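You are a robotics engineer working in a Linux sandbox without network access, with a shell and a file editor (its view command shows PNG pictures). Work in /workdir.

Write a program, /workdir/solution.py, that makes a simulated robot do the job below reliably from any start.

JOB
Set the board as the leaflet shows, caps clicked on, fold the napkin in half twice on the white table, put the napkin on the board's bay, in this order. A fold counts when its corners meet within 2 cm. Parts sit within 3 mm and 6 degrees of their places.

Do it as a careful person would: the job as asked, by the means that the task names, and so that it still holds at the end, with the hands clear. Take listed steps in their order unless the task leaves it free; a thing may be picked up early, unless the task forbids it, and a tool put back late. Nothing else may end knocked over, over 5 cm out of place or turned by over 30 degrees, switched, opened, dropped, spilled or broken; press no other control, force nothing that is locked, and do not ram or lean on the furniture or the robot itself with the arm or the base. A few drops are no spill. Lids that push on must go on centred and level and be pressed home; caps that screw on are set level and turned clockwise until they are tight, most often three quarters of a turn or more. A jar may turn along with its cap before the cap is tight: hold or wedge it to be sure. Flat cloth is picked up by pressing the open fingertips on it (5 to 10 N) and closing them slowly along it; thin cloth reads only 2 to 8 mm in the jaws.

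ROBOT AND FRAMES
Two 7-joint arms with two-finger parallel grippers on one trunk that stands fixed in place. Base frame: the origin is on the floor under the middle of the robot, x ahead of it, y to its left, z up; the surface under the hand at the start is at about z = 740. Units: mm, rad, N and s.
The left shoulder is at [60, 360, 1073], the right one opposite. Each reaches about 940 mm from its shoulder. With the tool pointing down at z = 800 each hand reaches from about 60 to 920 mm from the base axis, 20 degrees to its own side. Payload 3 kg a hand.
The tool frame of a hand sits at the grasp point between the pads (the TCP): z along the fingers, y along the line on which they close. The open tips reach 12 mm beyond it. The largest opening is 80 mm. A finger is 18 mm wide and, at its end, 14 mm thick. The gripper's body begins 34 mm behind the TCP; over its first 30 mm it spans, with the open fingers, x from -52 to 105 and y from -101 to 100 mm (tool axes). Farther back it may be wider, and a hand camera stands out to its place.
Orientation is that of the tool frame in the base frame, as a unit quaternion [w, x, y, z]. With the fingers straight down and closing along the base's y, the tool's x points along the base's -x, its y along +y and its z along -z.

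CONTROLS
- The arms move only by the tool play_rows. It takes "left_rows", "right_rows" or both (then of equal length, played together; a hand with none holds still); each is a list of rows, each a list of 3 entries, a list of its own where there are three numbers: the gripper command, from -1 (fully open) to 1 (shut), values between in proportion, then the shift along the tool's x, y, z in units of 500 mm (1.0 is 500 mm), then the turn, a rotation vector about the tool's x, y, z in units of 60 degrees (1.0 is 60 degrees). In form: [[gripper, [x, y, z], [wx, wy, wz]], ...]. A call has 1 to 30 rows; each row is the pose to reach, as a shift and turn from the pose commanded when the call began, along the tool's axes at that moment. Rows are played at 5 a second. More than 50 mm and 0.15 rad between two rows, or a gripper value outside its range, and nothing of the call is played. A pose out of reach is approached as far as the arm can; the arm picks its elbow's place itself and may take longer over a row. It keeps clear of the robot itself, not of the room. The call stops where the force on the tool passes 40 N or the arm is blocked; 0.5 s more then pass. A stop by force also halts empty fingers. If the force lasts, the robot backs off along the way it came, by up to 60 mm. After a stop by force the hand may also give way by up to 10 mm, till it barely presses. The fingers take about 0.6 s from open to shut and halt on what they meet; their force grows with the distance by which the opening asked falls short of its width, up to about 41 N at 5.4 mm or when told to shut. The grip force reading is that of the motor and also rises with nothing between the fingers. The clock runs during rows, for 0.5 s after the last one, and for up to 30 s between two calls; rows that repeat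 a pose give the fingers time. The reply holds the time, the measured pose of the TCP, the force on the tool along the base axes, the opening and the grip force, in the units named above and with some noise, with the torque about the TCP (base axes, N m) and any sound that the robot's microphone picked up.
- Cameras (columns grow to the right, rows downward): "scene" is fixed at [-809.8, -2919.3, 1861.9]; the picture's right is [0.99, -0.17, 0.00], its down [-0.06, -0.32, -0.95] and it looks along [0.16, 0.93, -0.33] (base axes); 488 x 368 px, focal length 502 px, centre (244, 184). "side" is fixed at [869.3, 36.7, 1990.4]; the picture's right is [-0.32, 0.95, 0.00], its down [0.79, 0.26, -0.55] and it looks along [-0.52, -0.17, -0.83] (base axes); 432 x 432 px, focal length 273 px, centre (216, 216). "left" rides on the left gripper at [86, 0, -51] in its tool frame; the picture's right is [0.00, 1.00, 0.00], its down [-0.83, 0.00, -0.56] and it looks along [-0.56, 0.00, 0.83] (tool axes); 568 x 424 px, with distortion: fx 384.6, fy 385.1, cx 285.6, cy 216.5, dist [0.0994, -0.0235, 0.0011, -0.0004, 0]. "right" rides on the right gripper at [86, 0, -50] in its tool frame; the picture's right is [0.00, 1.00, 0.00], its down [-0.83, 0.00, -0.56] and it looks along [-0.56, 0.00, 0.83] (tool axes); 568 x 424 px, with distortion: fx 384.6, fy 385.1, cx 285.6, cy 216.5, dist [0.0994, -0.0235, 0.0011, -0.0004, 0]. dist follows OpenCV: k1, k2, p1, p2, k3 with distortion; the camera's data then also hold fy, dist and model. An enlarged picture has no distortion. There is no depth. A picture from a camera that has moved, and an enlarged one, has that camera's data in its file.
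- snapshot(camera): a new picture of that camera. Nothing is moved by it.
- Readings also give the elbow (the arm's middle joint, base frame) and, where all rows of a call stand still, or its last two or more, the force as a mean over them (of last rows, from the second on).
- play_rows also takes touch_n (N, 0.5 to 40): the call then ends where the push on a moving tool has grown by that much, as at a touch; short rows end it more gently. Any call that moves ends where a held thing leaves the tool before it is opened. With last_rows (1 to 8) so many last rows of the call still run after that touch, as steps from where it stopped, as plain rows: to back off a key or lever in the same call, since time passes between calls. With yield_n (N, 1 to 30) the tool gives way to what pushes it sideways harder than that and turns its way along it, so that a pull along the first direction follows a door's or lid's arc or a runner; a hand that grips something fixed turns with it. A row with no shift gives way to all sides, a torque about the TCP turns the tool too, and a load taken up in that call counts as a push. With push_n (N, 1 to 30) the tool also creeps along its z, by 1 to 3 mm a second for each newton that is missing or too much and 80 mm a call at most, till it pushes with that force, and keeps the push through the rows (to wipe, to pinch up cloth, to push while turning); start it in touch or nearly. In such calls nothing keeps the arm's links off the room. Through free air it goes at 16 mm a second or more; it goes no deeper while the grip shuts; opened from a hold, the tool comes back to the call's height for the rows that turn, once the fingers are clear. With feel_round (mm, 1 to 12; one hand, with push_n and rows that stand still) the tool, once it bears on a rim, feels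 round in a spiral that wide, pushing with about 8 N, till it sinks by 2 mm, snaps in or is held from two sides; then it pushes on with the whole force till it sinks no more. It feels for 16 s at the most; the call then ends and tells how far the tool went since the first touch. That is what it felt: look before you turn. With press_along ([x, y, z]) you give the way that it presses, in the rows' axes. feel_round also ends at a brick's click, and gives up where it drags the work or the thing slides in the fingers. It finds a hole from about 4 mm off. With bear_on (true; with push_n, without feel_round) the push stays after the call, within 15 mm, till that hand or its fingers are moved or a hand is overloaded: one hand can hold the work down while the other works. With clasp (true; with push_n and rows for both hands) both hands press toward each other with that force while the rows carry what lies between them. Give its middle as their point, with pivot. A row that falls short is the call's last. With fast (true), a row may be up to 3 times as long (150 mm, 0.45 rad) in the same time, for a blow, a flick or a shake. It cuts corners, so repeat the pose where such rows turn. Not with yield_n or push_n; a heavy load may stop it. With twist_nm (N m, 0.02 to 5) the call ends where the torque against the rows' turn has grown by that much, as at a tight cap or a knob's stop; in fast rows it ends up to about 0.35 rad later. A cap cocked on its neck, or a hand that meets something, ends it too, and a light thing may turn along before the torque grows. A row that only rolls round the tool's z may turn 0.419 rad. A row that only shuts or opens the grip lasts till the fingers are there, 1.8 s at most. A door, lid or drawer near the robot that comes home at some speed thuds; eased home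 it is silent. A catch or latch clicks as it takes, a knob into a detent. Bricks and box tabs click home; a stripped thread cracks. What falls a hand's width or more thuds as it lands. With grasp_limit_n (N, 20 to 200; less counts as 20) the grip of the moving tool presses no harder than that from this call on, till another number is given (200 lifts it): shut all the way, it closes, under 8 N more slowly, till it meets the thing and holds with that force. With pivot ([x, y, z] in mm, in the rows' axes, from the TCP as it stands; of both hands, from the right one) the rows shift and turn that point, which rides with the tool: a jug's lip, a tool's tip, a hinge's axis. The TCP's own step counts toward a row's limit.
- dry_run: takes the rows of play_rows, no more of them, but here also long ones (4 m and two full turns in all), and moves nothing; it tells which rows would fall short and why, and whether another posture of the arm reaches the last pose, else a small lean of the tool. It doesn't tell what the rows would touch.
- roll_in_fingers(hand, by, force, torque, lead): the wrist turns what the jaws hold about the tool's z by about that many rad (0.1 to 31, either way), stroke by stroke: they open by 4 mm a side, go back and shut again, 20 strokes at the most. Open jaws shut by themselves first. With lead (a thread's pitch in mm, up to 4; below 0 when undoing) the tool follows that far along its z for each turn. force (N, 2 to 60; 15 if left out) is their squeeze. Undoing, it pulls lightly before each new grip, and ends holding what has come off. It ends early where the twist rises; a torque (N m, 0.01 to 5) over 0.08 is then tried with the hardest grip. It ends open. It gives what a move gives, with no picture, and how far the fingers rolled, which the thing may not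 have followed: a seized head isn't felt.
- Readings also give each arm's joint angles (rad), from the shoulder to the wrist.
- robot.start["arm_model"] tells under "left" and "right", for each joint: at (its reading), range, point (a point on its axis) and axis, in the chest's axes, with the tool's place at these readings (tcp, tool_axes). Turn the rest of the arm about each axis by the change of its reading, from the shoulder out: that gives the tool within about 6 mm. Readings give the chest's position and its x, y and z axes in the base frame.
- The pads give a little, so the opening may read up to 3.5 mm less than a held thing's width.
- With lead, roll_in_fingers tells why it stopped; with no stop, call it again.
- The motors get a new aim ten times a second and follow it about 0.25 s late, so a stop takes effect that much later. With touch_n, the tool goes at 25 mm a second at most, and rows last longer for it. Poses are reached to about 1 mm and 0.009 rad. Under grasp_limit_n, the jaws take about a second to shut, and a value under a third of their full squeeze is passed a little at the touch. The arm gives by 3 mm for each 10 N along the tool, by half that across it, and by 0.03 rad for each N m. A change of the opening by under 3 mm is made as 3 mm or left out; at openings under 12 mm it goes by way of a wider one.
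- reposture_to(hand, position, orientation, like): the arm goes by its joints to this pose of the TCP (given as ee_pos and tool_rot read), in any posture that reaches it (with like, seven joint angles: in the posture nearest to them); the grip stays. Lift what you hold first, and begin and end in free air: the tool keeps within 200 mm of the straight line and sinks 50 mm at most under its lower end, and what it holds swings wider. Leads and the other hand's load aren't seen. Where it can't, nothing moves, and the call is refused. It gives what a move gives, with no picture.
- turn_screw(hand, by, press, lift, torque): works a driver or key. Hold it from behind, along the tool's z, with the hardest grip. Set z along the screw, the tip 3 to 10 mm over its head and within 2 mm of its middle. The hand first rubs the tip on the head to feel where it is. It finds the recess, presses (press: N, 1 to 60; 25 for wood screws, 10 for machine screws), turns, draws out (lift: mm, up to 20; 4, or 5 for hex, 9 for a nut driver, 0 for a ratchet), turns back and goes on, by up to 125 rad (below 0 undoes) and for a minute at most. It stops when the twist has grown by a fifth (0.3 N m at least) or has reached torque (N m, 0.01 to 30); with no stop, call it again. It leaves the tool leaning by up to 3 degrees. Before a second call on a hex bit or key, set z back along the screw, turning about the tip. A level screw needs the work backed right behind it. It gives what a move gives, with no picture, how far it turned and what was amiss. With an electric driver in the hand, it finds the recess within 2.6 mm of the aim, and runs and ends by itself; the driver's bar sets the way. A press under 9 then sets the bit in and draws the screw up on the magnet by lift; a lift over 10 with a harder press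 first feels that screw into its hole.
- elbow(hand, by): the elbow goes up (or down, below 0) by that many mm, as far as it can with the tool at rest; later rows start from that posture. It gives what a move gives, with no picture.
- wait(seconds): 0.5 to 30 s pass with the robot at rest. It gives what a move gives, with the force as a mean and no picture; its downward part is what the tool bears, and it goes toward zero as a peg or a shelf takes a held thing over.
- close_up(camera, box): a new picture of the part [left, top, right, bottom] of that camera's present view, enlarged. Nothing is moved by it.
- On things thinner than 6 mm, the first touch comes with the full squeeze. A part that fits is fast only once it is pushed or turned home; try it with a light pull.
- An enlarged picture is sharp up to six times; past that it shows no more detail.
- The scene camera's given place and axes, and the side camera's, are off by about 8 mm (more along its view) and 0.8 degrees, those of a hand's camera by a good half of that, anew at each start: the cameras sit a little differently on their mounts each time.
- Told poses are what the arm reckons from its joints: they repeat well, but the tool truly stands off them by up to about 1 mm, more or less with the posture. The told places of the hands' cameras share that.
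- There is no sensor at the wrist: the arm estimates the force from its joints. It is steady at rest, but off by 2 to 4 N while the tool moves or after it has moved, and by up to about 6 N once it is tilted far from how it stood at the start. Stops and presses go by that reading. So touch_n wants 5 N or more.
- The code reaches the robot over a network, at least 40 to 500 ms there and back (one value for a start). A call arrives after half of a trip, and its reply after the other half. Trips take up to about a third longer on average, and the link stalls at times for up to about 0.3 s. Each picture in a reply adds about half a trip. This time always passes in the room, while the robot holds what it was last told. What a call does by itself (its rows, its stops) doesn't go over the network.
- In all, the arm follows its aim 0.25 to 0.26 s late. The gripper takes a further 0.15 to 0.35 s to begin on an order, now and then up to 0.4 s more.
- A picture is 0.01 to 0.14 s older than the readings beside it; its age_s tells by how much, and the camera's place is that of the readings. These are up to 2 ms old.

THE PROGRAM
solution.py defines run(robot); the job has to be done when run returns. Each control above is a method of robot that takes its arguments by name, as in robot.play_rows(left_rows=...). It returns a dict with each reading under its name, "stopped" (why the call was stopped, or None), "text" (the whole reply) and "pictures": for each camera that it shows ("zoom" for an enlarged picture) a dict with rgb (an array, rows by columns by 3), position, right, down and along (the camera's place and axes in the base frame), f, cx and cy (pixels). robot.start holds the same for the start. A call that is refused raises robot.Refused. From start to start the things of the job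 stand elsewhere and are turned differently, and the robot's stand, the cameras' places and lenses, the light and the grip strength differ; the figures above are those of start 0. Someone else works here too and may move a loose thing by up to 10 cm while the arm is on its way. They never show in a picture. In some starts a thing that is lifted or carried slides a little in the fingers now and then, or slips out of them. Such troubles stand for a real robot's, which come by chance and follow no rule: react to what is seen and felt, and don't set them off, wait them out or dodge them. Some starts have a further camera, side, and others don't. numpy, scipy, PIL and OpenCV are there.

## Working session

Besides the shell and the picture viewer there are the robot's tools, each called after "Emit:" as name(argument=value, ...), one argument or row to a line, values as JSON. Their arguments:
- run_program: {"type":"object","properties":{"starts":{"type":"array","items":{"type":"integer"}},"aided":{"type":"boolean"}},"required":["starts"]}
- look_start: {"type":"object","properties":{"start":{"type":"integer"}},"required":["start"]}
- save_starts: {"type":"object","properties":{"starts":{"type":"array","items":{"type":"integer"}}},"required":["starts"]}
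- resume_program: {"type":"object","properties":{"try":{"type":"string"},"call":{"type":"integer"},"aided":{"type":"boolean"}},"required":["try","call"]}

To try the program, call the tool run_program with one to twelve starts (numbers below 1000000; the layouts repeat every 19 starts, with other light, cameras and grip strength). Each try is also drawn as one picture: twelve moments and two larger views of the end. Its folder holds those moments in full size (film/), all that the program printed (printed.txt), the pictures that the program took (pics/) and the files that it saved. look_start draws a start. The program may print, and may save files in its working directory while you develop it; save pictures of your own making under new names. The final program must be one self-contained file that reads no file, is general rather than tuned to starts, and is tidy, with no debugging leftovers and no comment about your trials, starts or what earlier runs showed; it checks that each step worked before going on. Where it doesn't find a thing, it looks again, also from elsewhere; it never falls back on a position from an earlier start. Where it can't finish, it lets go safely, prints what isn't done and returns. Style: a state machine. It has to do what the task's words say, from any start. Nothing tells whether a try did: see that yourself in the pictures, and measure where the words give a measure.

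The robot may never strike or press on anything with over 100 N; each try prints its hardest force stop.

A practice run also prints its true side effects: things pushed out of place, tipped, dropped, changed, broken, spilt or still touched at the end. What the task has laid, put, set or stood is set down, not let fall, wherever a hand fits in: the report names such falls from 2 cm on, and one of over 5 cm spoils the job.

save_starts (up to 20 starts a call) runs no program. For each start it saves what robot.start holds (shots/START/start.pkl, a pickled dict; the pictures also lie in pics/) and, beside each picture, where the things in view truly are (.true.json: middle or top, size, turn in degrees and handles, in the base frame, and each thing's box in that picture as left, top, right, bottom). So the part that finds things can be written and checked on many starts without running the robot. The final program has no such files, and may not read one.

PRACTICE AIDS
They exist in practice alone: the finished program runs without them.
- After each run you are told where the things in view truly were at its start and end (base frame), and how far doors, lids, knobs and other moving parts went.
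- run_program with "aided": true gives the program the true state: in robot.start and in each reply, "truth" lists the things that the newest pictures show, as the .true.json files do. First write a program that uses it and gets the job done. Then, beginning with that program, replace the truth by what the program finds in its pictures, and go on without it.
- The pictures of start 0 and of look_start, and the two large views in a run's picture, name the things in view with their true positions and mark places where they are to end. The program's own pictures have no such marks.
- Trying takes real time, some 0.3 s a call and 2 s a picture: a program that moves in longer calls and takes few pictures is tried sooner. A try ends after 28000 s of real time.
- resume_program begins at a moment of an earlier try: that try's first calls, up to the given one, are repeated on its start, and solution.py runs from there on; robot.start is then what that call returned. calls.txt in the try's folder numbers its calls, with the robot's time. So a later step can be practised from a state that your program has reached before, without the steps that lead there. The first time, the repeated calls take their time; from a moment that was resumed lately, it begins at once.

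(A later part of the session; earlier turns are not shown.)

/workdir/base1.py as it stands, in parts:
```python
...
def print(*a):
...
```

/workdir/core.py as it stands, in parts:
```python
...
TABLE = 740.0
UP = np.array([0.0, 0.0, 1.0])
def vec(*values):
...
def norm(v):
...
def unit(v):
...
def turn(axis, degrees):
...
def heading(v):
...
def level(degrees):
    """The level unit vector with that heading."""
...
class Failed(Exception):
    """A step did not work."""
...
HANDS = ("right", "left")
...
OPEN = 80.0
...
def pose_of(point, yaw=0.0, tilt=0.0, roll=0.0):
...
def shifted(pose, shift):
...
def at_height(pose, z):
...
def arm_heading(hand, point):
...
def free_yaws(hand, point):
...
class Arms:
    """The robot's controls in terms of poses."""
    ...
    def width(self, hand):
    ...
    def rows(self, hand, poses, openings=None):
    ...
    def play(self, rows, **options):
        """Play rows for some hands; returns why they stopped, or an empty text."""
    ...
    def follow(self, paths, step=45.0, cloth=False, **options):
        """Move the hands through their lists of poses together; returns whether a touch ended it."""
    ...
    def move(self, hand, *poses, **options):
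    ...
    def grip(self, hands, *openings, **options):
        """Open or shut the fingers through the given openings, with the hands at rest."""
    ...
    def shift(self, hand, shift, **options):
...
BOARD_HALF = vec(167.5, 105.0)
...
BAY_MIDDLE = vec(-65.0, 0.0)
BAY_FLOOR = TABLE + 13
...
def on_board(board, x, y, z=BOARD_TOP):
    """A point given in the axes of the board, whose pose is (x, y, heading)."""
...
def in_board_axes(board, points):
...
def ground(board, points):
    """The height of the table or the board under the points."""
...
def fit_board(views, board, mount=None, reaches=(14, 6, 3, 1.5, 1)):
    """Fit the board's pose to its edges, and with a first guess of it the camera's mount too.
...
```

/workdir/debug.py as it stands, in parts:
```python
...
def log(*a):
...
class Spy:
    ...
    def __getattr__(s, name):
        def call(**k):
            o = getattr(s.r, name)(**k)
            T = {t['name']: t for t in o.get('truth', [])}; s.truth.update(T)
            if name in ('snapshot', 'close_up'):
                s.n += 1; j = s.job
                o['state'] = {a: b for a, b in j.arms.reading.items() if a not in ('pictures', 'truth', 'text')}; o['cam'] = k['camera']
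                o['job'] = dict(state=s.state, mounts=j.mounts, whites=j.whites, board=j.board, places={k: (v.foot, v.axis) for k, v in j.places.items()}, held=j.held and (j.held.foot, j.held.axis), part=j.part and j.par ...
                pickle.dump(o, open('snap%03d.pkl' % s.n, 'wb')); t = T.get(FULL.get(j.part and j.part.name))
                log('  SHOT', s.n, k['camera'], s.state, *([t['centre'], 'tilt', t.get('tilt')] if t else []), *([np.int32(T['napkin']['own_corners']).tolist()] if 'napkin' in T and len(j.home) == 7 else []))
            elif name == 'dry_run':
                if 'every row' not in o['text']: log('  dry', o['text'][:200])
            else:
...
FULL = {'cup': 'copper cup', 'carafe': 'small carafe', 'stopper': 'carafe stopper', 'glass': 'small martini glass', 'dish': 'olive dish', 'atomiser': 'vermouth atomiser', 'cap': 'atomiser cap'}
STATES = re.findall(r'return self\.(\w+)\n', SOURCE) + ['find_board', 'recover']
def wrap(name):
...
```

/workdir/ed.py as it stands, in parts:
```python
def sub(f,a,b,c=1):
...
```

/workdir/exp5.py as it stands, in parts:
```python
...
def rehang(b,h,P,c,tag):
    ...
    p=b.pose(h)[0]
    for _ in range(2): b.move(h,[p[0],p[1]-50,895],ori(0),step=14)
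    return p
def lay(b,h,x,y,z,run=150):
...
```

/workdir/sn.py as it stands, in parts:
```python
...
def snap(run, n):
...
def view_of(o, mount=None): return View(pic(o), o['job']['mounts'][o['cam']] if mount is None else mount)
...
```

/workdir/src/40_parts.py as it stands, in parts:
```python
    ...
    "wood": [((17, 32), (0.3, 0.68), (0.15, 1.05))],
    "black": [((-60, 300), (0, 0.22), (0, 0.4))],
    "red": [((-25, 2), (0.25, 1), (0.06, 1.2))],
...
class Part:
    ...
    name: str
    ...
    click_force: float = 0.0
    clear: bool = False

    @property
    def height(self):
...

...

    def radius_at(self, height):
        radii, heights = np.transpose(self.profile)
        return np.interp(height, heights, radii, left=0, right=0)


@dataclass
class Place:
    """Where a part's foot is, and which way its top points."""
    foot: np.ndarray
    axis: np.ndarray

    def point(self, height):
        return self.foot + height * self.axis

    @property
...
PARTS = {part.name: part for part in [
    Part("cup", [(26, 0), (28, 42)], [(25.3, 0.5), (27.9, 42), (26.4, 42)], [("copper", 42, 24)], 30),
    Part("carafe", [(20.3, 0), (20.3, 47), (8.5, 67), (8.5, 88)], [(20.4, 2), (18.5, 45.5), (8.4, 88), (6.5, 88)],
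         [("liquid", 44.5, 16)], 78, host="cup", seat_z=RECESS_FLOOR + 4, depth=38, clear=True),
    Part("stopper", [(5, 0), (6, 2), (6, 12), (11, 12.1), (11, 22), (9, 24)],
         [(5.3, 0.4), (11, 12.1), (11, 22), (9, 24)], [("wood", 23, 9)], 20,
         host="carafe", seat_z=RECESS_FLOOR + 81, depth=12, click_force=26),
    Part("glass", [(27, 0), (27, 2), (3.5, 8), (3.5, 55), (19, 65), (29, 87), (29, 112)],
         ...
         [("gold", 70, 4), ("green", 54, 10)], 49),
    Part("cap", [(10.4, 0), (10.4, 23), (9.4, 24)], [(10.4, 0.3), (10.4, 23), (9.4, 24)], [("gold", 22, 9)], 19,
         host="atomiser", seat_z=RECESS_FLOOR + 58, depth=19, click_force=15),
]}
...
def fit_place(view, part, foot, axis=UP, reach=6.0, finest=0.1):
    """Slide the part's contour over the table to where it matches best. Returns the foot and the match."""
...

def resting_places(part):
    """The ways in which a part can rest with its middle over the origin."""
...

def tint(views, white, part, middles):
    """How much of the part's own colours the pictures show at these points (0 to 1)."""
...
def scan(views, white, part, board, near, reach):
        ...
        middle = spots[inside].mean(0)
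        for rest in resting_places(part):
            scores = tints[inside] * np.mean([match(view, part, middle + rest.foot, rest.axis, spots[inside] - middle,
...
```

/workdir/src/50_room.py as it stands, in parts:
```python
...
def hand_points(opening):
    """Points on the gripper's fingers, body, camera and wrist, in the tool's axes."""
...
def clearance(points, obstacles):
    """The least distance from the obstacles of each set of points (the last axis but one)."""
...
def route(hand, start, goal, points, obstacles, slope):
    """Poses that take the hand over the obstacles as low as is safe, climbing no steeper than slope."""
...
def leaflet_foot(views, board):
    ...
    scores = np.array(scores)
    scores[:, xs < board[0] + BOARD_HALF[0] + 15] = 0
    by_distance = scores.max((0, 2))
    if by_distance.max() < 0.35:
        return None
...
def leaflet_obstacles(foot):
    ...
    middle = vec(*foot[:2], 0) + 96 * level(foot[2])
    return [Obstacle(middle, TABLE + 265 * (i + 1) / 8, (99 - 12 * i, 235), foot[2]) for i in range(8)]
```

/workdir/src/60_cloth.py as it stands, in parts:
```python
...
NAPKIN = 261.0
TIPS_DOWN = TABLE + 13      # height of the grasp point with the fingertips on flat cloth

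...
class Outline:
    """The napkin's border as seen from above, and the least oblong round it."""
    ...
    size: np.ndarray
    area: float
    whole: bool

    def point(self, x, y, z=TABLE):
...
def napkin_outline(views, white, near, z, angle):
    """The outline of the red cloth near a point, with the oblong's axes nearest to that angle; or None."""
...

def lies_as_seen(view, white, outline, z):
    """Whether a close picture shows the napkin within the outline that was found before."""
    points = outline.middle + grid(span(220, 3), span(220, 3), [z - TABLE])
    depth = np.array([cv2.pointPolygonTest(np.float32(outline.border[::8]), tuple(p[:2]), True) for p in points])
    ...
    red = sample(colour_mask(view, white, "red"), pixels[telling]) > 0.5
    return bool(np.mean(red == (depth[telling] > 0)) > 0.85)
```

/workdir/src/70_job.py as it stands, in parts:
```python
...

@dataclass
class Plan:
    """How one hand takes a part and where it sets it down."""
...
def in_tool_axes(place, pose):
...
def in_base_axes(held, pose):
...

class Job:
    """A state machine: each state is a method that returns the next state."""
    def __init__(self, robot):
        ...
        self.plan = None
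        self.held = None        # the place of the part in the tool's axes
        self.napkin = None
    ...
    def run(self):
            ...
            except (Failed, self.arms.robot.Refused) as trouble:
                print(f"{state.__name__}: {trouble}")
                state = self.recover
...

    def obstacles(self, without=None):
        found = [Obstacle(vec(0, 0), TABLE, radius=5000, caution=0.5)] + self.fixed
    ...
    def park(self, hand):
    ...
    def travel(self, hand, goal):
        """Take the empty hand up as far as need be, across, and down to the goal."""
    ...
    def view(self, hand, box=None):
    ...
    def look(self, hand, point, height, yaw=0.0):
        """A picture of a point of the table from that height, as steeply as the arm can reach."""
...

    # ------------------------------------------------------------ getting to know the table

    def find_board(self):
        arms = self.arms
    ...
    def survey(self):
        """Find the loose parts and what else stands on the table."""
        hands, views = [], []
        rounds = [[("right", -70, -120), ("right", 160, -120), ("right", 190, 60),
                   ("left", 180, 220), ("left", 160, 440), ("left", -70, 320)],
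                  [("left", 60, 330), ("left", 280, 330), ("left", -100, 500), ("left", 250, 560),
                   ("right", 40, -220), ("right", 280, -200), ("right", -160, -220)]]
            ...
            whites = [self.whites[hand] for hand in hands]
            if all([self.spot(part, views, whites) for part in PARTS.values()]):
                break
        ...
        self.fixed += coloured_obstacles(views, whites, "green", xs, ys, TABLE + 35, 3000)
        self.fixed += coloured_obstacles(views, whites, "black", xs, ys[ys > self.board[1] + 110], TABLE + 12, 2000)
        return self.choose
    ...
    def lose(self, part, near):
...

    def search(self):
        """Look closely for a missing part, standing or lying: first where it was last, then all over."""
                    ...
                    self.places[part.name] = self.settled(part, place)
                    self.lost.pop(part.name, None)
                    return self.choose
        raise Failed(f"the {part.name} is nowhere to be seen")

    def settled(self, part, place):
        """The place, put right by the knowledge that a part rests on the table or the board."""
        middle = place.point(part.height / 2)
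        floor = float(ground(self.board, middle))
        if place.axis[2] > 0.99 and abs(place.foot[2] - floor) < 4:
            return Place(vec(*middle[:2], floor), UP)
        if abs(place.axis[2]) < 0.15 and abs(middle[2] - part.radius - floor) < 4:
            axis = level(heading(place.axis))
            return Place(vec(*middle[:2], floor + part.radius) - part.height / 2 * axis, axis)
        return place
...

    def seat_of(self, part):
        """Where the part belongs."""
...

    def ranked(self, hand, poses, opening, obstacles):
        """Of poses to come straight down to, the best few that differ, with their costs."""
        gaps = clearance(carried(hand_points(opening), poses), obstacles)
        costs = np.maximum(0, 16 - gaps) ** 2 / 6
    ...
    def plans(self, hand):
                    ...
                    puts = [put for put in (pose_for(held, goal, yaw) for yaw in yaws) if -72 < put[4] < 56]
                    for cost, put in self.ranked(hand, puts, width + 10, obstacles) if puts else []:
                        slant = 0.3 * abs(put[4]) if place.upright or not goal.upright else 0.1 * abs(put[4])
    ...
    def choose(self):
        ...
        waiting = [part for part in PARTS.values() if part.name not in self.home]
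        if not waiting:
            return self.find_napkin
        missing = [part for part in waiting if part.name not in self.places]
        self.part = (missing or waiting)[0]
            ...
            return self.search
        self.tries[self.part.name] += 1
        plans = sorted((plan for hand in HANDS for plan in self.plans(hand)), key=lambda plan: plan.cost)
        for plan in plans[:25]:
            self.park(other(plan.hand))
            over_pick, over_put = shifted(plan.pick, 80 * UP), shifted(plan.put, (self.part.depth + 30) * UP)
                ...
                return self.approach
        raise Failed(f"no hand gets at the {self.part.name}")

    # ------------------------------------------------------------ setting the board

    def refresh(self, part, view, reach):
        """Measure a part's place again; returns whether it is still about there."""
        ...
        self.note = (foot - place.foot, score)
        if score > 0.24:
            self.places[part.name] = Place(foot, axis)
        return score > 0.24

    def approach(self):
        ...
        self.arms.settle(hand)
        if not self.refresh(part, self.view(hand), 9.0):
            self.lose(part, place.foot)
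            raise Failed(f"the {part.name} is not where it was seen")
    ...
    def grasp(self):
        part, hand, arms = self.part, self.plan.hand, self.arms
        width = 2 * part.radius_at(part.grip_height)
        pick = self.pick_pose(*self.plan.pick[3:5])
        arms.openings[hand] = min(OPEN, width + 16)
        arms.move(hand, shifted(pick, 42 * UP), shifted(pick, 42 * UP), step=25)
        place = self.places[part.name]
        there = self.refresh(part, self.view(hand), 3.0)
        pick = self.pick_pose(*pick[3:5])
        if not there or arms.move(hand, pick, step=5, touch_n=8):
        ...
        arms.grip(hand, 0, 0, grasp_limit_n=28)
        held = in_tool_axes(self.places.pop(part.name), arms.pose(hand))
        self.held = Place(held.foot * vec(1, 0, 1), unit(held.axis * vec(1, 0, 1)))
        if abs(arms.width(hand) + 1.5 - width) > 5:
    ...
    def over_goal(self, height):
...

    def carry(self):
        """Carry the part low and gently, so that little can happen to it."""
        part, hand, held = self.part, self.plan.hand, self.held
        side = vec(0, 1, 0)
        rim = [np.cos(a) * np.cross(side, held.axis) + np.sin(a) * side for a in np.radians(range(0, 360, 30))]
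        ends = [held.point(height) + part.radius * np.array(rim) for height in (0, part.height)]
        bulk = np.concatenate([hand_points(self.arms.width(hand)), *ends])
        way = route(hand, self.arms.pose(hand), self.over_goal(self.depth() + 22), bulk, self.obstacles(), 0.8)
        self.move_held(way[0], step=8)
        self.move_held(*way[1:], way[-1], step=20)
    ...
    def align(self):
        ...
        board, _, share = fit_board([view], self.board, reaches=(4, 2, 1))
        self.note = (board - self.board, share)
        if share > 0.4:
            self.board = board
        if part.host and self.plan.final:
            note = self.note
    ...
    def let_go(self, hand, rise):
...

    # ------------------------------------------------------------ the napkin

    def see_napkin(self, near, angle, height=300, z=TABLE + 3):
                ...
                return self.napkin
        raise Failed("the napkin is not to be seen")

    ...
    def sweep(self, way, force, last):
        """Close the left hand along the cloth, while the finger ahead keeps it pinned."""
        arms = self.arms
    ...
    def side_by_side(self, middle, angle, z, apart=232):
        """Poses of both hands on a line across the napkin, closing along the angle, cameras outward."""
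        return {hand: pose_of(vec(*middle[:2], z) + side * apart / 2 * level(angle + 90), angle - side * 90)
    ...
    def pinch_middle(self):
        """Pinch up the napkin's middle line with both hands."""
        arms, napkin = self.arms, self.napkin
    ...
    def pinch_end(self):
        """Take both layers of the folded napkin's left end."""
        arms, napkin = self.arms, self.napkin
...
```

View /workdir/v/a.png

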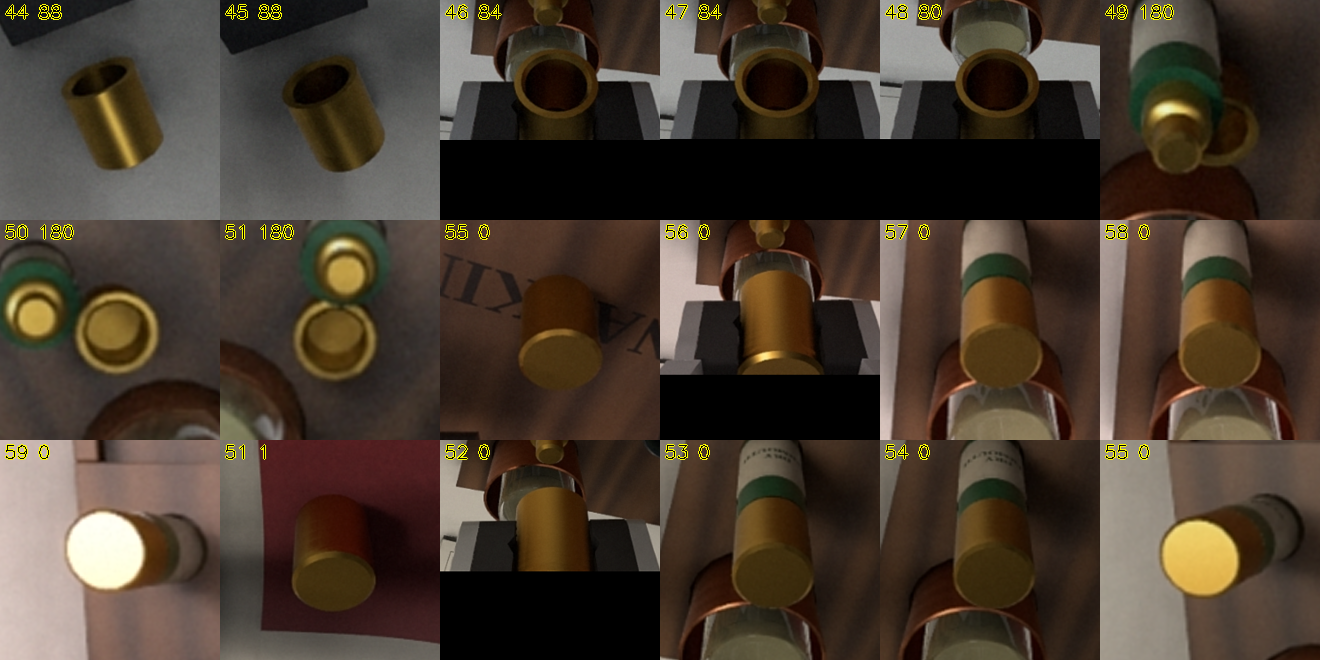

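```bash
cd /workdir && cp -r src src_v2 && python - <<'E'
from ed import sub
import re
s=open('src/70_job.py').read()
def between(a,b): return s[s.index(a):s.index(b)]
# ---------------- workplace
work='''# ---------------------------------------------------------------- the workplace

class Workplace:
    """What is known of the table, and the states that find it out. A state returns the next state."""

    def __init__(self, robot):
        self.arms = Arms(robot)
        self.mounts = {hand: np.zeros(7) for hand in HANDS}
        self.whites = {}
        self.board = None
        self.fixed = []         # what stands about and is no part of the job
        self.places = {}        # where each part is known to be
        self.lost = {}          # where each missing part was last
        self.home = []          # the parts that are in their places
        self.napkin = None
        self.tries = Counter()

'''+between('    def obstacles(self','    def search(self)')
work=work.replace('    # ------------------------------------------------------------ getting to know the table\n\n','')
open('src/70_work.py','w').write(work+'\n')
setting='''# ---------------------------------------------------------------- setting the board

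'''+between('@dataclass\nclass Plan','class Job:')+'''class Setting(Workplace):
    """The states that put the parts in their places."""

    def __init__(self, robot):
        super().__init__(robot)
        self.part = None
        self.plan = None
        self.held = None        # the place of the part in the tool's axes
        self.searched = set()   # parts whose places come from a close search

'''+between('    def search(self)','    # ------------------------------------------------------------ the napkin')
setting=re.sub(r'    # -{20,} .*\n\n','',setting)
open('src/75_setting.py','w').write(setting+'\n')
import os; os.remove('src/70_job.py')

sub('40_parts.py','''    clear: bool = False
''','''    clear: bool = False
    slants: tuple = (0.0,)              # by how much its axis rises when it lies
''')
sub('40_parts.py','''        return np.interp(height, heights, radii, left=0, right=0)
''','''        return np.interp(height, heights, radii, left=0, right=0)

    def resting(self, axis):
        """The place with that axis in which it touches the level 0, with its middle over the origin."""
        radii, heights = np.transpose(self.profile)
        rise = (radii * norm(axis[:2]) - (heights - self.height / 2) * axis[2]).max()
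        return Place(rise * UP - self.height / 2 * axis, axis)

    def resting_places(self, headings):
        lying = [turn("z", a) @ turn("y", -slant)[:, 0] for a in headings for slant in self.slants]
        return [self.resting(axis) for axis in [UP, -UP] + lying]
''')
sub('40_parts.py',s2:=open('src/40_parts.py').read()[open('src/40_parts.py').read().index('def resting_places(part)'):open('src/40_parts.py').read().index('def tint(')],'')
sub('40_parts.py','for rest in resting_places(part):','for rest in part.resting_places(range(0, 360, 15)):')
sub('40_parts.py','[("copper", 42, 24)], 30),','[("copper", 42, 24)], 30,\n         slants=(2.7,)),')
sub('40_parts.py','depth=12, click_force=26),','depth=12, click_force=26, slants=(0.0, 26.3)),')
sub('40_parts.py','[(10.4, 0.3), (10.4, 23), (9.4, 24)], [("gold", 22, 9)], 19,\n         host','[(8.2, 0), (10.4, 0.3), (10.4, 23), (9.4, 24)],\n         [("gold", 22, 9)], 19, host')
sub('40_parts.py','(0, 0.22), (0, 0.4))]','(0, 0.22), (0, 0.55))]')

sub('75_setting.py',setting[setting.index('    def settled('):setting.index('    def seat_of')],'''    def settled(self, part, place):
        """The place, put right by the knowledge of how a part rests on the table or the board."""
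        middle = place.point(part.height / 2)
        rest = max(part.resting_places([heading(place.axis)]), key=lambda rest: rest.axis @ place.axis)
        rest = Place(rest.foot + vec(*middle[:2], ground(self.board, middle)), rest.axis)
        alike = rest.axis @ place.axis > (0.99 if part.height > 25 else 0.97)
        return rest if alike and norm(rest.point(part.height / 2) - middle) < 4 else place

''')
sub('75_setting.py','''                    self.lost.pop(part.name, None)
''','''                    self.lost.pop(part.name, None)
                    self.searched.add(part.name)
''')
sub('75_setting.py','''        if not waiting:
            return self.find_napkin
''','''        if not waiting:
            return self.check_board
''')
sub('75_setting.py','''        self.tries[self.part.name] += 1
''','''        self.tries[self.part.name] += 1
        if self.tries[self.part.name] > 10:
            return self.finish
''')
sub('75_setting.py','''        raise Failed(f"no hand gets at the {self.part.name}")
''','''        return self.fetch

    def fetch(self):
        """Take an awkwardly placed part any way round, and put it down in the bay, where there is room."""
        part, arms = self.part, self.arms
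        place = self.places[part.name]
        middle = place.point(part.height / 2)
        floor = float(ground(self.board, middle))
        point = vec(*middle[:2], max(middle[2], floor + 15.5))
        bay = on_board(self.board, *BAY_MIDDLE, BAY_FLOOR + point[2] - floor)
        obstacles, options = self.obstacles(without=part.name), []
        for hand in HANDS:
            for yaw in free_yaws(hand, point)[::2]:
                along = abs(place.axis @ level(yaw + 90))
                opening = part.height * along + 2 * part.radius * np.sqrt(1 - along ** 2) + 9
                picks = [pose_of(point, yaw, tilt) for tilt in (0, 12, 24, -12, -24) if opening < OPEN]
                for cost, pick in self.ranked(hand, picks, opening, obstacles):
                    puts = [pose_of(bay, angle, pick[4]) for angle in free_yaws(hand, bay)[::6]]
                    options += [(cost + more + opening / 2, hand, pick, put, opening)
                                for more, put in self.ranked(hand, puts, OPEN, obstacles)[:1]]
        if not options:
            raise Failed(f"no hand gets at the {part.name}")
        _, hand, pick, put, opening = min(options, key=lambda option: option[0])
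        self.travel(hand, shifted(pick, (part.height + 20) * UP))
        arms.grip(hand, opening, opening)
        self.lose(part, middle)
        if arms.move(hand, pick, step=5, touch_n=8):
            raise Failed(f"the {part.name} is not between the fingers")
        arms.grip(hand, 0, 0, grasp_limit_n=28)
        if arms.width(hand) < 4:
            raise Failed(f"the fingers missed the {part.name}")
        self.plan, self.held = Plan(hand, pick, put, Place(bay, UP), False, 0), in_tool_axes(place, pick)
        arms.move(hand, *route(hand, pick, shifted(put, 20 * UP), self.bulk(), obstacles, 0.8), step=15)
        arms.move(hand, shifted(put, -2 * UP), step=3, touch_n=6)
        self.let_go(hand, 60)
        self.lose(part, bay)
        return self.choose
''')
sub('75_setting.py','''        gaps = clearance(carried''','''        if not poses:
            return []
        gaps = clearance(carried''')
sub('75_setting.py','obstacles) if puts else []:','obstacles):')
sub('75_setting.py','''    def refresh(self, part, view, reach):''','''    def refresh(self, part, view, reach, least=0.24):''')
sub('75_setting.py','''        if score > 0.24:
            self.places[part.name] = Place(foot, axis)
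        return score > 0.24
''','''        if score > least:
            self.places[part.name] = Place(foot, axis)
        return score > least
''')
sub('75_setting.py','''self.view(hand), 9.0):
''','''self.view(hand), 9.0, 0.24 if part.name in self.searched else 0.35):
''')
sub('75_setting.py','''        held = in_tool_axes(self.places.pop(part.name), arms.pose(hand))
''','''        self.origin = self.places.pop(part.name)
        held = in_tool_axes(self.origin, arms.pose(hand))
''')
sub('75_setting.py','''        self.held = None        # the''','''        self.origin = None      # where the part was taken from
        self.held = None        # the''')
sub('75_setting.py','''    def carry(self):
        """Carry the part low and gently, so that little can happen to it."""
        part, hand, held = self.part, self.plan.hand, self.held
        side = vec(0, 1, 0)
        rim = [np.cos(a) * np.cross(side, held.axis) + np.sin(a) * side for a in np.radians(range(0, 360, 30))]
        ends = [held.point(height) + part.radius * np.array(rim) for height in (0, part.height)]
        bulk = np.concatenate([hand_points(self.arms.width(hand)), *ends])
        way = route(hand, self.arms.pose(hand), self.over_goal(self.depth() + 22), bulk, self.obstacles(), 0.8)
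''','''    def bulk(self):
        """Points on the hand and on the part that it holds, in the tool's axes."""
        across = np.linalg.svd(self.held.axis[None])[2][1:]
        rim = self.part.radius * np.array([level(angle)[:2] for angle in range(0, 360, 30)]) @ across
        ends = [self.held.point(height) + rim for height in (0, self.part.height)]
        return np.concatenate([hand_points(self.arms.width(self.plan.hand)), *ends])

    def carry(self):
        """Carry the part low and gently, so that little can happen to it."""
        hand = self.plan.hand
        way = route(hand, self.arms.pose(hand), self.over_goal(self.depth() + 22), self.bulk(), self.obstacles(), 0.8)
''')
sub('75_setting.py','''        self.note = (board - self.board, share)
        if share > 0.4:
            self.board = board
''','''        if share < 0.4 and self.plan.final:
            board, _, share = fit_board([view], self.board)
            if share < 0.3:
                self.fixed = []
                raise Failed("the board is not where it was")
        self.note = (board - self.board, share)
        if share > 0.4 and self.plan.final:
            self.board = board
''')
sub('75_setting.py','''        part, hand, arms = self.part, self.plan.hand, self.arms
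        tips = self.places[part.name].point(part.height + 12.5)
        poses = [pose_of(tips, yaw) for yaw in free_yaws(hand, tips)]
        options = self.ranked(hand, poses, 0, self.obstacles(without=part.name))
        if not options:
            raise Failed(f"the {hand} hand cannot press the {part.name}")
        pose, clicks = options[0][1], arms.clicks
''','''        part, arms = self.part, self.arms
        tips = self.places[part.name].point(part.height + 12.5)
        options = [(cost + 5 * (hand != self.plan.hand), hand, pose) for hand in HANDS for cost, pose in self.ranked(
            hand, [pose_of(tips, yaw) for yaw in free_yaws(hand, tips)], 0, self.obstacles(without=part.name))]
        if not options:
            raise Failed(f"no hand can press the {part.name}")
        _, hand, pose = min(options, key=lambda option: option[0])
        self.plan.hand, clicks = hand, arms.clicks
''')
t=open('src/75_setting.py').read().rstrip()+'''

    def check_board(self):
        """See from above that all parts still stand in their places."""
        middle = on_board(self.board, 95, 0)
        views = [self.look("right", middle, 340, arm_heading("right", middle) + angle) for angle in (-20, 20)]
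        hosts = [part.host for part in PARTS.values() if part.click_force]
        self.note = ()
        for part in PARTS.values():
            seat = self.places[part.name].foot
            fits = [fit_place(view, part, seat, reach=5.0) for view in views]
            self.note += (part.name, [[norm(foot - seat), score] for foot, score in fits])
            if part.name not in hosts and not any(norm(foot - seat) < 3.5 and score > 0.2 for foot, score in fits):
                self.home.remove(part.name)
                self.lose(part, seat)
                raise Failed(f"the {part.name} has left its place")
        return self.look_at_napkin

    def put_back(self):
        """Get rid of a part that the fingers still hold: where it came from, or else straight down."""
        plan, arms = self.plan, self.arms
        if self.origin and plan.goal is not self.origin:
            self.plan = Plan(plan.hand, plan.pick, plan.pick, self.origin, False, 0)
            return self.carry
        self.origin = None
        for _ in range(2):
            arms.move(plan.hand, at_height(arms.pose(plan.hand), TABLE + 14), step=5, touch_n=6)
        self.lose(self.part, in_base_axes(self.held, arms.pose(plan.hand)).foot)
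        self.let_go(plan.hand, 60)
        return self.choose


'''
open('src/75_setting.py','w').write(t)
sub('75_setting.py','''        for _ in range(2):
            arms.move(plan.hand, at_h''','''        arms.move(plan.hand, at_h''')
sub('75_setting.py','''        self.plan, self.held = Plan(hand, pick, put, Place(bay, UP), False, 0), in_tool_axes(place, pick)
''','''        self.plan, self.origin = Plan(hand, pick, put, Place(bay, UP), False, 0), None
        self.held = in_tool_axes(place, pick)
''')
sub('70_work.py','''        hands, views = [], []
''','''        hands, views = [], []
        for name in self.home:
            self.places[name] = self.seat_of(PARTS[name])
''')
sub('70_work.py','whites) for part in PARTS.values()]):','whites) for part in PARTS.values() if part.name not in self.home]):')
sub('70_work.py','''"black", xs, ys[ys > self.board[1] + 110], TABLE + 12, 2000)''','''"black", xs[xs > self.board[0] - 190],
                                         ys[ys > self.board[1] + 110], TABLE + 12, 2000)''')
E
cat > src/80_folding.py <<'E'
# ---------------------------------------------------------------- folding the napkin

class Folding(Workplace):
    """The states that fold the napkin and bring it to the bay. Each move ends with a look at the napkin."""

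    def expect(self, middle, angle, size):
        """Say how the napkin should lie now; its x axis points from the first fold to the open edge."""
        self.napkin = Outline(None, vec(*middle[:2], TABLE), angle, size * vec(1, 1))
        return self.look_at_napkin

    def look_at_napkin(self):
        """Look from above till all of the napkin has been seen, and go on according to how it lies."""
        if self.napkin is None:
            self.expect(on_board(self.board, -45, 300), self.board[2], NAPKIN)
        near, angle, views = self.napkin.middle, self.napkin.angle, []
        for x, y in [(0, 0)] + [(x, y) for y in (0, 150, -150) for x in (-100, 100)]:
            views.append(self.look("left", near + vec(x, y, 0), 400 if views else 190 + 0.75 * self.napkin.size.max()))
            napkin = napkin_outline(views, self.whites["left"], near, ground(self.board, near) + 3, angle)
            if napkin and napkin.whole:
                break
        else:
            raise Failed("the napkin is not to be seen")
        self.napkin = napkin
        self.note = (napkin.middle[:2], napkin.angle, napkin.size, napkin.area / napkin.size.prod())
        x, y = in_board_axes(self.board, napkin.middle) - BAY_MIDDLE
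        if napkin.fits(NAPKIN + 7, 12):
            return self.pinch_middle
        if napkin.fits(vec(NAPKIN / 2 + 2, NAPKIN + 4), 14):
            return self.pinch_end
        if not napkin.fits(NAPKIN / 2 + 3, 20):
            raise Failed("the napkin is not folded true")
        if np.hypot(x, y) < 40:
            self.home.append("napkin")
            return self.check_board
        if abs(napkin.angle - self.board[2] - 135) > 8 or abs(x) > 15 or not 232 < y < 290:
            return self.turn_napkin
        return self.pinch_corner

    def bear_on(self, poses, opening, force):
        """Set the open fingertips down on the cloth and press, if it still lies as it was seen."""
        arms = self.arms
        arms.openings.update({hand: opening for hand in poses})
        for above, step in ((40, 45), (7, 17)):
            arms.follow({hand: [shifted(pose, above * UP)] for hand, pose in poses.items()}, step=step)
        if not all(lies_as_seen(self.view(hand), self.whites[hand], self.napkin) for hand in poses):
            raise Failed("the napkin is not where it was seen")
        arms.follow({hand: [pose] for hand, pose in poses.items()}, step=3)
        arms.grip(list(poses), *[opening] * 4, push_n=force, grasp_limit_n=200)

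    def sweep(self, way, force, last):
        """Close the left hand along the cloth, while the finger ahead keeps it pinned."""
        arms = self.arms
        start, first = arms.pose("left"), arms.openings["left"]
        openings = np.repeat(np.linspace(first, 12, 9)[1:], 2)
        poses = [shifted(start, way * (first - opening) / 2) for opening in openings]
        arms.play({"left": arms.rows("left", poses, openings)}, push_n=force)
        arms.grip("left", last, last, push_n=force)

    def side_by_side(self, middle, angle, z, apart=232):
        """Poses of both hands on a line across the napkin, closing along the angle, cameras outward."""
        return {hand: pose_of(vec(*middle[:2], z) + side * apart / 2 * level(angle + 90), angle - side * 90)
                for hand, side in zip(HANDS, (-1, 1))}

    def move_both(self, middle, angle, z, step):
        paths = {hand: [pose] for hand, pose in self.side_by_side(middle, angle, z).items()}
        self.arms.follow(paths, step=step, cloth=True)

    def pinch_middle(self):
        """Pinch up the napkin's middle line with both hands."""
        arms, napkin = self.arms, self.napkin
        middle = np.mean([napkin.corner(direction) for direction in (45, 135, 225, 315)], 0)
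        middle += self.P["bias"] * level(napkin.angle)
        above = self.side_by_side(middle, napkin.angle, TABLE + 200, 260)
        self.travel("left", above["left"])
        arms.move("right", above["right"])
        self.bear_on(self.side_by_side(middle, napkin.angle, TIPS_DOWN), 54, 10)
        arms.grip(HANDS, 0, 0, push_n=10)
        self.note = ([arms.width(hand) for hand in HANDS],)
        if not all(1 < arms.width(hand) < 3.5 for hand in HANDS):
            arms.grip(HANDS, 20, 40, 54, 60, push_n=5)
            raise Failed("the fingers did not take one clean pleat")
        self.move_both(middle, napkin.angle, TIPS_DOWN + HANG + 21, 12)
        return self.first_fold

    def first_fold(self):
        """Lay down the napkin that hangs by its middle, drawing the fold towards the robot."""
        angle, end = self.board[2], on_board(self.board, -115, 290)
        self.move_both(end + 1.35 * HANG * level(angle), angle, TIPS_DOWN + HANG + 21, 6)
        self.move_both(end, angle, TIPS_DOWN + 5, 10.5)
        self.arms.grip(HANDS, 30, OPEN, OPEN)
        self.move_both(end, angle, TABLE + 180, 36)
        return self.expect(end + 50 * level(angle), angle, vec(NAPKIN / 2, NAPKIN))

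    def pinch_end(self):
        """Take both layers of the folded napkin's left end."""
        left, right = self.napkin.corner(45), self.napkin.corner(-45)
        along = unit(left - right)
        point = left + 63 * np.cross(UP, along) + (5 - 53 / 2) * along
        pose = at_height(pose_of(point, heading(along) - 90, 0, -1.2), TIPS_DOWN)
        self.travel("left", shifted(pose, 60 * UP))
        self.bear_on({"left": pose}, 53, 8)
        self.sweep(-along, 8, 4)
        self.note = (self.arms.width("left"),)
        if not 4.5 < self.arms.width("left") < 7.8:
            self.undo_sweep(-along, 53)
            raise Failed("the fingers did not take both layers cleanly")
        return self.second_fold

    def undo_sweep(self, way, opening):
        start = self.arms.pose("left")
        openings = np.linspace(12, opening + 8, 10)
        poses = [shifted(start, -way * (width - 12) / 2) for width in openings]
        self.arms.play({"left": self.arms.rows("left", poses, openings)}, push_n=5)
        self.arms.openings["left"] = opening + 8

    def second_fold(self):
        """Carry that end over in an arc, lay it on the other end, and smooth the corners down."""
        arms, napkin = self.arms, self.napkin
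        left, right = napkin.corner(45), napkin.corner(-45)
        along, start = unit(left - right), arms.pose("left")
        angle, radius = heading(along) - 90, (start[:3] - (left + right) / 2) @ along
        arc = [pose_of(vec(*start[:2], TIPS_DOWN + 1 + 12 * t) + 0.9 * radius * np.sin(np.pi * t) * UP
                       - (radius + self.P["over"] / 2) * (1 - np.cos(np.pi * t)) * along, angle)
               for t in np.linspace(0, 1, 25)[1:]]
        self.expect(napkin.point(0, -NAPKIN / 4), angle, NAPKIN / 2)
        arms.move("left", *arc, cloth=True)
        arms.grip("left", 20, 40, 40)
        arms.shift("left", 70 * UP, step=20)
        corner = at_height(pose_of(right + 16 * along + 15 * np.cross(UP, along), angle - 90), TIPS_DOWN + 4)
        arms.openings["left"] = 30
        arms.move("left", shifted(corner, 43 * UP))
        arms.move("left", corner, step=8)
        arms.grip("left", *[30] * 4, push_n=5)
        arms.shift("left", 60 * UP, step=8)
        return self.look_at_napkin

    def turn_napkin(self):
        """Press on the napkin and slide it round till its closed corner, where all layers join, faces the bay."""
        arms, napkin = self.arms, self.napkin
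        goal, angle = on_board(self.board, BAY_MIDDLE[0], 250), self.board[2] + 135
        swing = angle - napkin.angle
        pose = pose_of(napkin.point(0, 0, TIPS_DOWN + 4), -swing / 2)
        self.travel("left", shifted(pose, 60 * UP))
        self.bear_on({"left": pose}, 60, 8)
        arms.move("left", pose_of(vec(*goal[:2], arms.pose("left")[2]), swing / 2), step=5, push_n=8)
        arms.shift("left", 70 * UP, step=20)
        return self.expect(goal, angle, NAPKIN / 2)

    def pinch_corner(self):
        """Take all four layers at the closed corner."""
        napkin = self.napkin
        back = level(napkin.angle - 45)
        depth = napkin.border @ back[:2]
        tip = vec(*napkin.border[abs(depth - depth.min() - 22) < 3].mean(0), TIPS_DOWN + 3) - 22 * back
        inside, opening = self.P["ins"], self.P["ins"] + 14
        pose = pose_of(tip + (inside - opening / 2) * back + self.P["side"] * np.cross(back, UP), napkin.angle - 135)
        self.travel("left", shifted(pose, 60 * UP))
        self.bear_on({"left": pose}, opening, self.P["f"])
        self.sweep(back, self.P["f"], 0)
        self.note = (self.arms.width("left"),)
        if not 2.2 < self.arms.width("left") < self.P["most"]:
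            self.undo_sweep(back, opening)
            raise Failed("the fingers did not take the corner cleanly")
        return self.drag_into_bay

    def drag_into_bay(self):
        """Lift that corner over the board's rim and draw the rest after it, so that the layers trail alike."""
        arms, start = self.arms, self.arms.pose("left")
        z, back = self.P["z"], level(self.board[2] + 90)
        end = pose_of(on_board(self.board, BAY_MIDDLE[0], -60, z), self.board[2])
        arms.move("left", at_height(shifted(start, -8 * back), z), step=8, cloth=True)
        arms.move("left", shifted(end, 25 * back), step=10, cloth=True)
        arms.move("left", at_height(end, BAY_FLOOR + 19), step=6, cloth=True)
        arms.grip("left", 18, 30, 30)
        arms.shift("left", 80 * UP, step=20)
        return self.expect(on_board(self.board, *BAY_MIDDLE), self.napkin.angle, NAPKIN / 2)


E
cat > src/90_job.py <<'E'
# ---------------------------------------------------------------- the job

class Job(Setting, Folding):
    """The state machine."""
    P = dict(bias=0, over=1, ins=44, f=14, z=794, side=0, most=8)

    def run(self):
        state = self.find_board
        while state:
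            try:
                state = state()
            except Exception as trouble:
                print(f"{state.__name__}: {trouble}")
                self.tries["trouble"] += 1
                self.tries[str(trouble)] += 1
                self.stuck = self.stuck or self.tries["trouble"] > 20 or self.tries[str(trouble)] > 5
                self.slipped = isinstance(trouble, Dropped)
                state = self.recover if self.tries["trouble"] < 25 else self.report

    stuck = slipped = False

    def recover(self):
        """After a trouble: get rid of what is held, rise, and take the job up again where it stands."""
        arms = self.arms
        if self.held is not None:
            hand = self.plan.hand
            if not self.slipped and arms.width(hand) > 4:
                return self.put_back
            self.lose(self.part, in_base_axes(self.held, arms.pose(hand)).foot)
            self.held = None
        for hand in HANDS:
            if arms.pose(hand)[2] < TABLE + 170:
                arms.grip(hand, *[min(OPEN, max(arms.openings[hand], arms.width(hand) + 12))] * 2)
                arms.shift(hand, 60 * UP, step=12)
        if self.stuck:
            return self.finish
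        if not self.fixed:
            return self.find_board
        return self.look_at_napkin if self.napkin and "napkin" not in self.home else self.choose

    def finish(self):
        for hand in HANDS:
            self.arms.openings[hand] = OPEN
            self.park(hand)
        return self.report

    def report(self):
        undone = [name for name in [*PARTS, "napkin"] if name not in self.home]
        print(f"Not done: {', '.join(undone)}." if undone else "The board is set and the napkin lies in its bay.")


def run(robot):
    Job(robot).run()
E
python - <<'E'
from ed import sub
sub('75_setting.py','''        return self.look_at_napkin

    def put_back''','''        return self.finish if "napkin" in self.home else self.look_at_napkin

    def put_back''')
sub('60_cloth.py','''    area: float
    whole: bool
''','''    area: float = 0.0
    whole: bool = False
''')
sub('60_cloth.py','''TIPS_DOWN =''','''HANG = 103.5                # how far the napkin hangs below fingers that hold its middle
TIPS_DOWN =''')
sub('60_cloth.py','def lies_as_seen(view, white, outline, z):','def lies_as_seen(view, white, outline):')
sub('60_cloth.py','[z - TABLE])','[3])')
sub('60_cloth.py','''    return bool(np.mean(red == (depth[telling] > 0)) > 0.85)''','''    return bool(np.sum(red != (depth[telling] > 0)) <= 0.25 * len(red))''')
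sub('50_room.py','''    scores[:, xs < board[0] + BOARD_HALF[0] + 15] = 0
''','''    scores[:, xs < board[0] + BOARD_HALF[0] + 15] = 0
    scores[:, :, abs(ys - board[1]) > 120] = 0
''')
sub('50_room.py','(99 - 12 * i, 235)','(99 - 12 * i, 250)')
E
sed -i "s/if 'napkin' in T and len(j.home) == 7/if 'napkin' in T and len(j.home) >= 7/; s/'find_board', 'recover'\]/'find_board', 'recover', 'finish', 'check_board', 'look_at_napkin', 'choose']/" debug.py; ./build.sh; python - <<'E'
from sn import *
# check_board offline on the last shots of 035, and the leaflet
for r in ('583','586','587','590'):
    n=[int(l.split()[1]) for l in open(f'runs/035_start{r}/log.txt') if 'SHOT' in l][-1]; o=snap('035_start'+r,n); v=view_of(o)
    print(r,*['%s %.1f/%.2f'%(k[:4],norm(f-p[0]),s) for k,p in o['job']['places'].items() for f,s in [fit_place(v,PARTS[k],p[0],reach=5.0)]])
E
grep -h "NOTE check_first" runs/036*/log.txt | cut -c1-120; python t8.py 035 | sed 's/.*leaf/leaf/'
```

```text
583 cup 1.0/0.43 cara 2.1/0.30 stop 0.4/0.45 glas 0.8/0.43 dish 0.1/0.59 atom 2.3/0.28 cap 0.7/0.61
586 cup 0.9/0.42 cara 1.3/0.28 stop 0.3/0.47 glas 0.3/0.50 dish 0.8/0.62 atom 2.2/0.29 cap 0.0/0.61
587 cup 0.6/0.44 cara 0.8/0.28 stop 0.4/0.48 glas 2.9/0.52 dish 2.0/0.64 atom 2.4/0.29 cap 0.8/0.61
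590 cup 1.2/0.45 cara 3.7/0.29 stop 0.2/0.52 glas 1.2/0.52 dish 0.3/0.59 atom 7.8/0.34 cap 0.4/0.61
NOTE check_first_fold None [506.33, 136.79, 740.0] -0.0 [142.0, 273.0] 0.86
NOTE check_first_fold None [504.29, 84.01, 740.0] 1.61 [140.01, 271.7] 0.87
NOTE check_first_fold None [451.58, 80.99, 740.0] -0.23 [136.57, 267.5] 0.88
NOTE check_first_fold None [451.39, 124.03, 740.0] 0.0 [131.0, 267.0] 0.91
NOTE check_first_fold None [503.06, 131.85, 740.0] 0.61 [138.27, 273.89] 0.88
NOTE check_first_fold None [451.7, 80.67, 740.0] -0.45 [136.09, 267.98] 0.88
NOTE check_first_fold None [455.11, 131.08, 740.0] -1.17 [135.87, 265.62] 0.89
NOTE check_first_fold None [501.01, 130.99, 740.0] -0.45 [135.16, 266.98] 0.89
NOTE check_first_fold None [449.58, 77.85, 740.0] -0.0 [136.0, 267.0] 0.88
NOTE check_first_fold None [454.32, 129.67, 740.0] -0.44 [136.07, 268.95] 0.88
leaf [ 744.6 -192.9   -3.8] ([841.0, -189.0], None) holder [603.0, 88.0]
leaf [ 839.4 -162.6    1.5] ([933.0, -162.0], None) holder [710.0, 54.0]
leaf [ 678.6 -116.2   -2.2] ([768.0, -132.0], None) holder [610.0, 104.0]
leaf [ 808.9 -189.3   -0.8] ([904.0, -194.0], None) holder [660.0, 54.0]
leaf [835.1 -94.5  -7.5] ([941.0, -18.0], None) holder [710.0, 154.0]
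leaf [ 832.  -187.3    0.8] ([926.0, -186.0], None) holder [710.0, 54.0]
```

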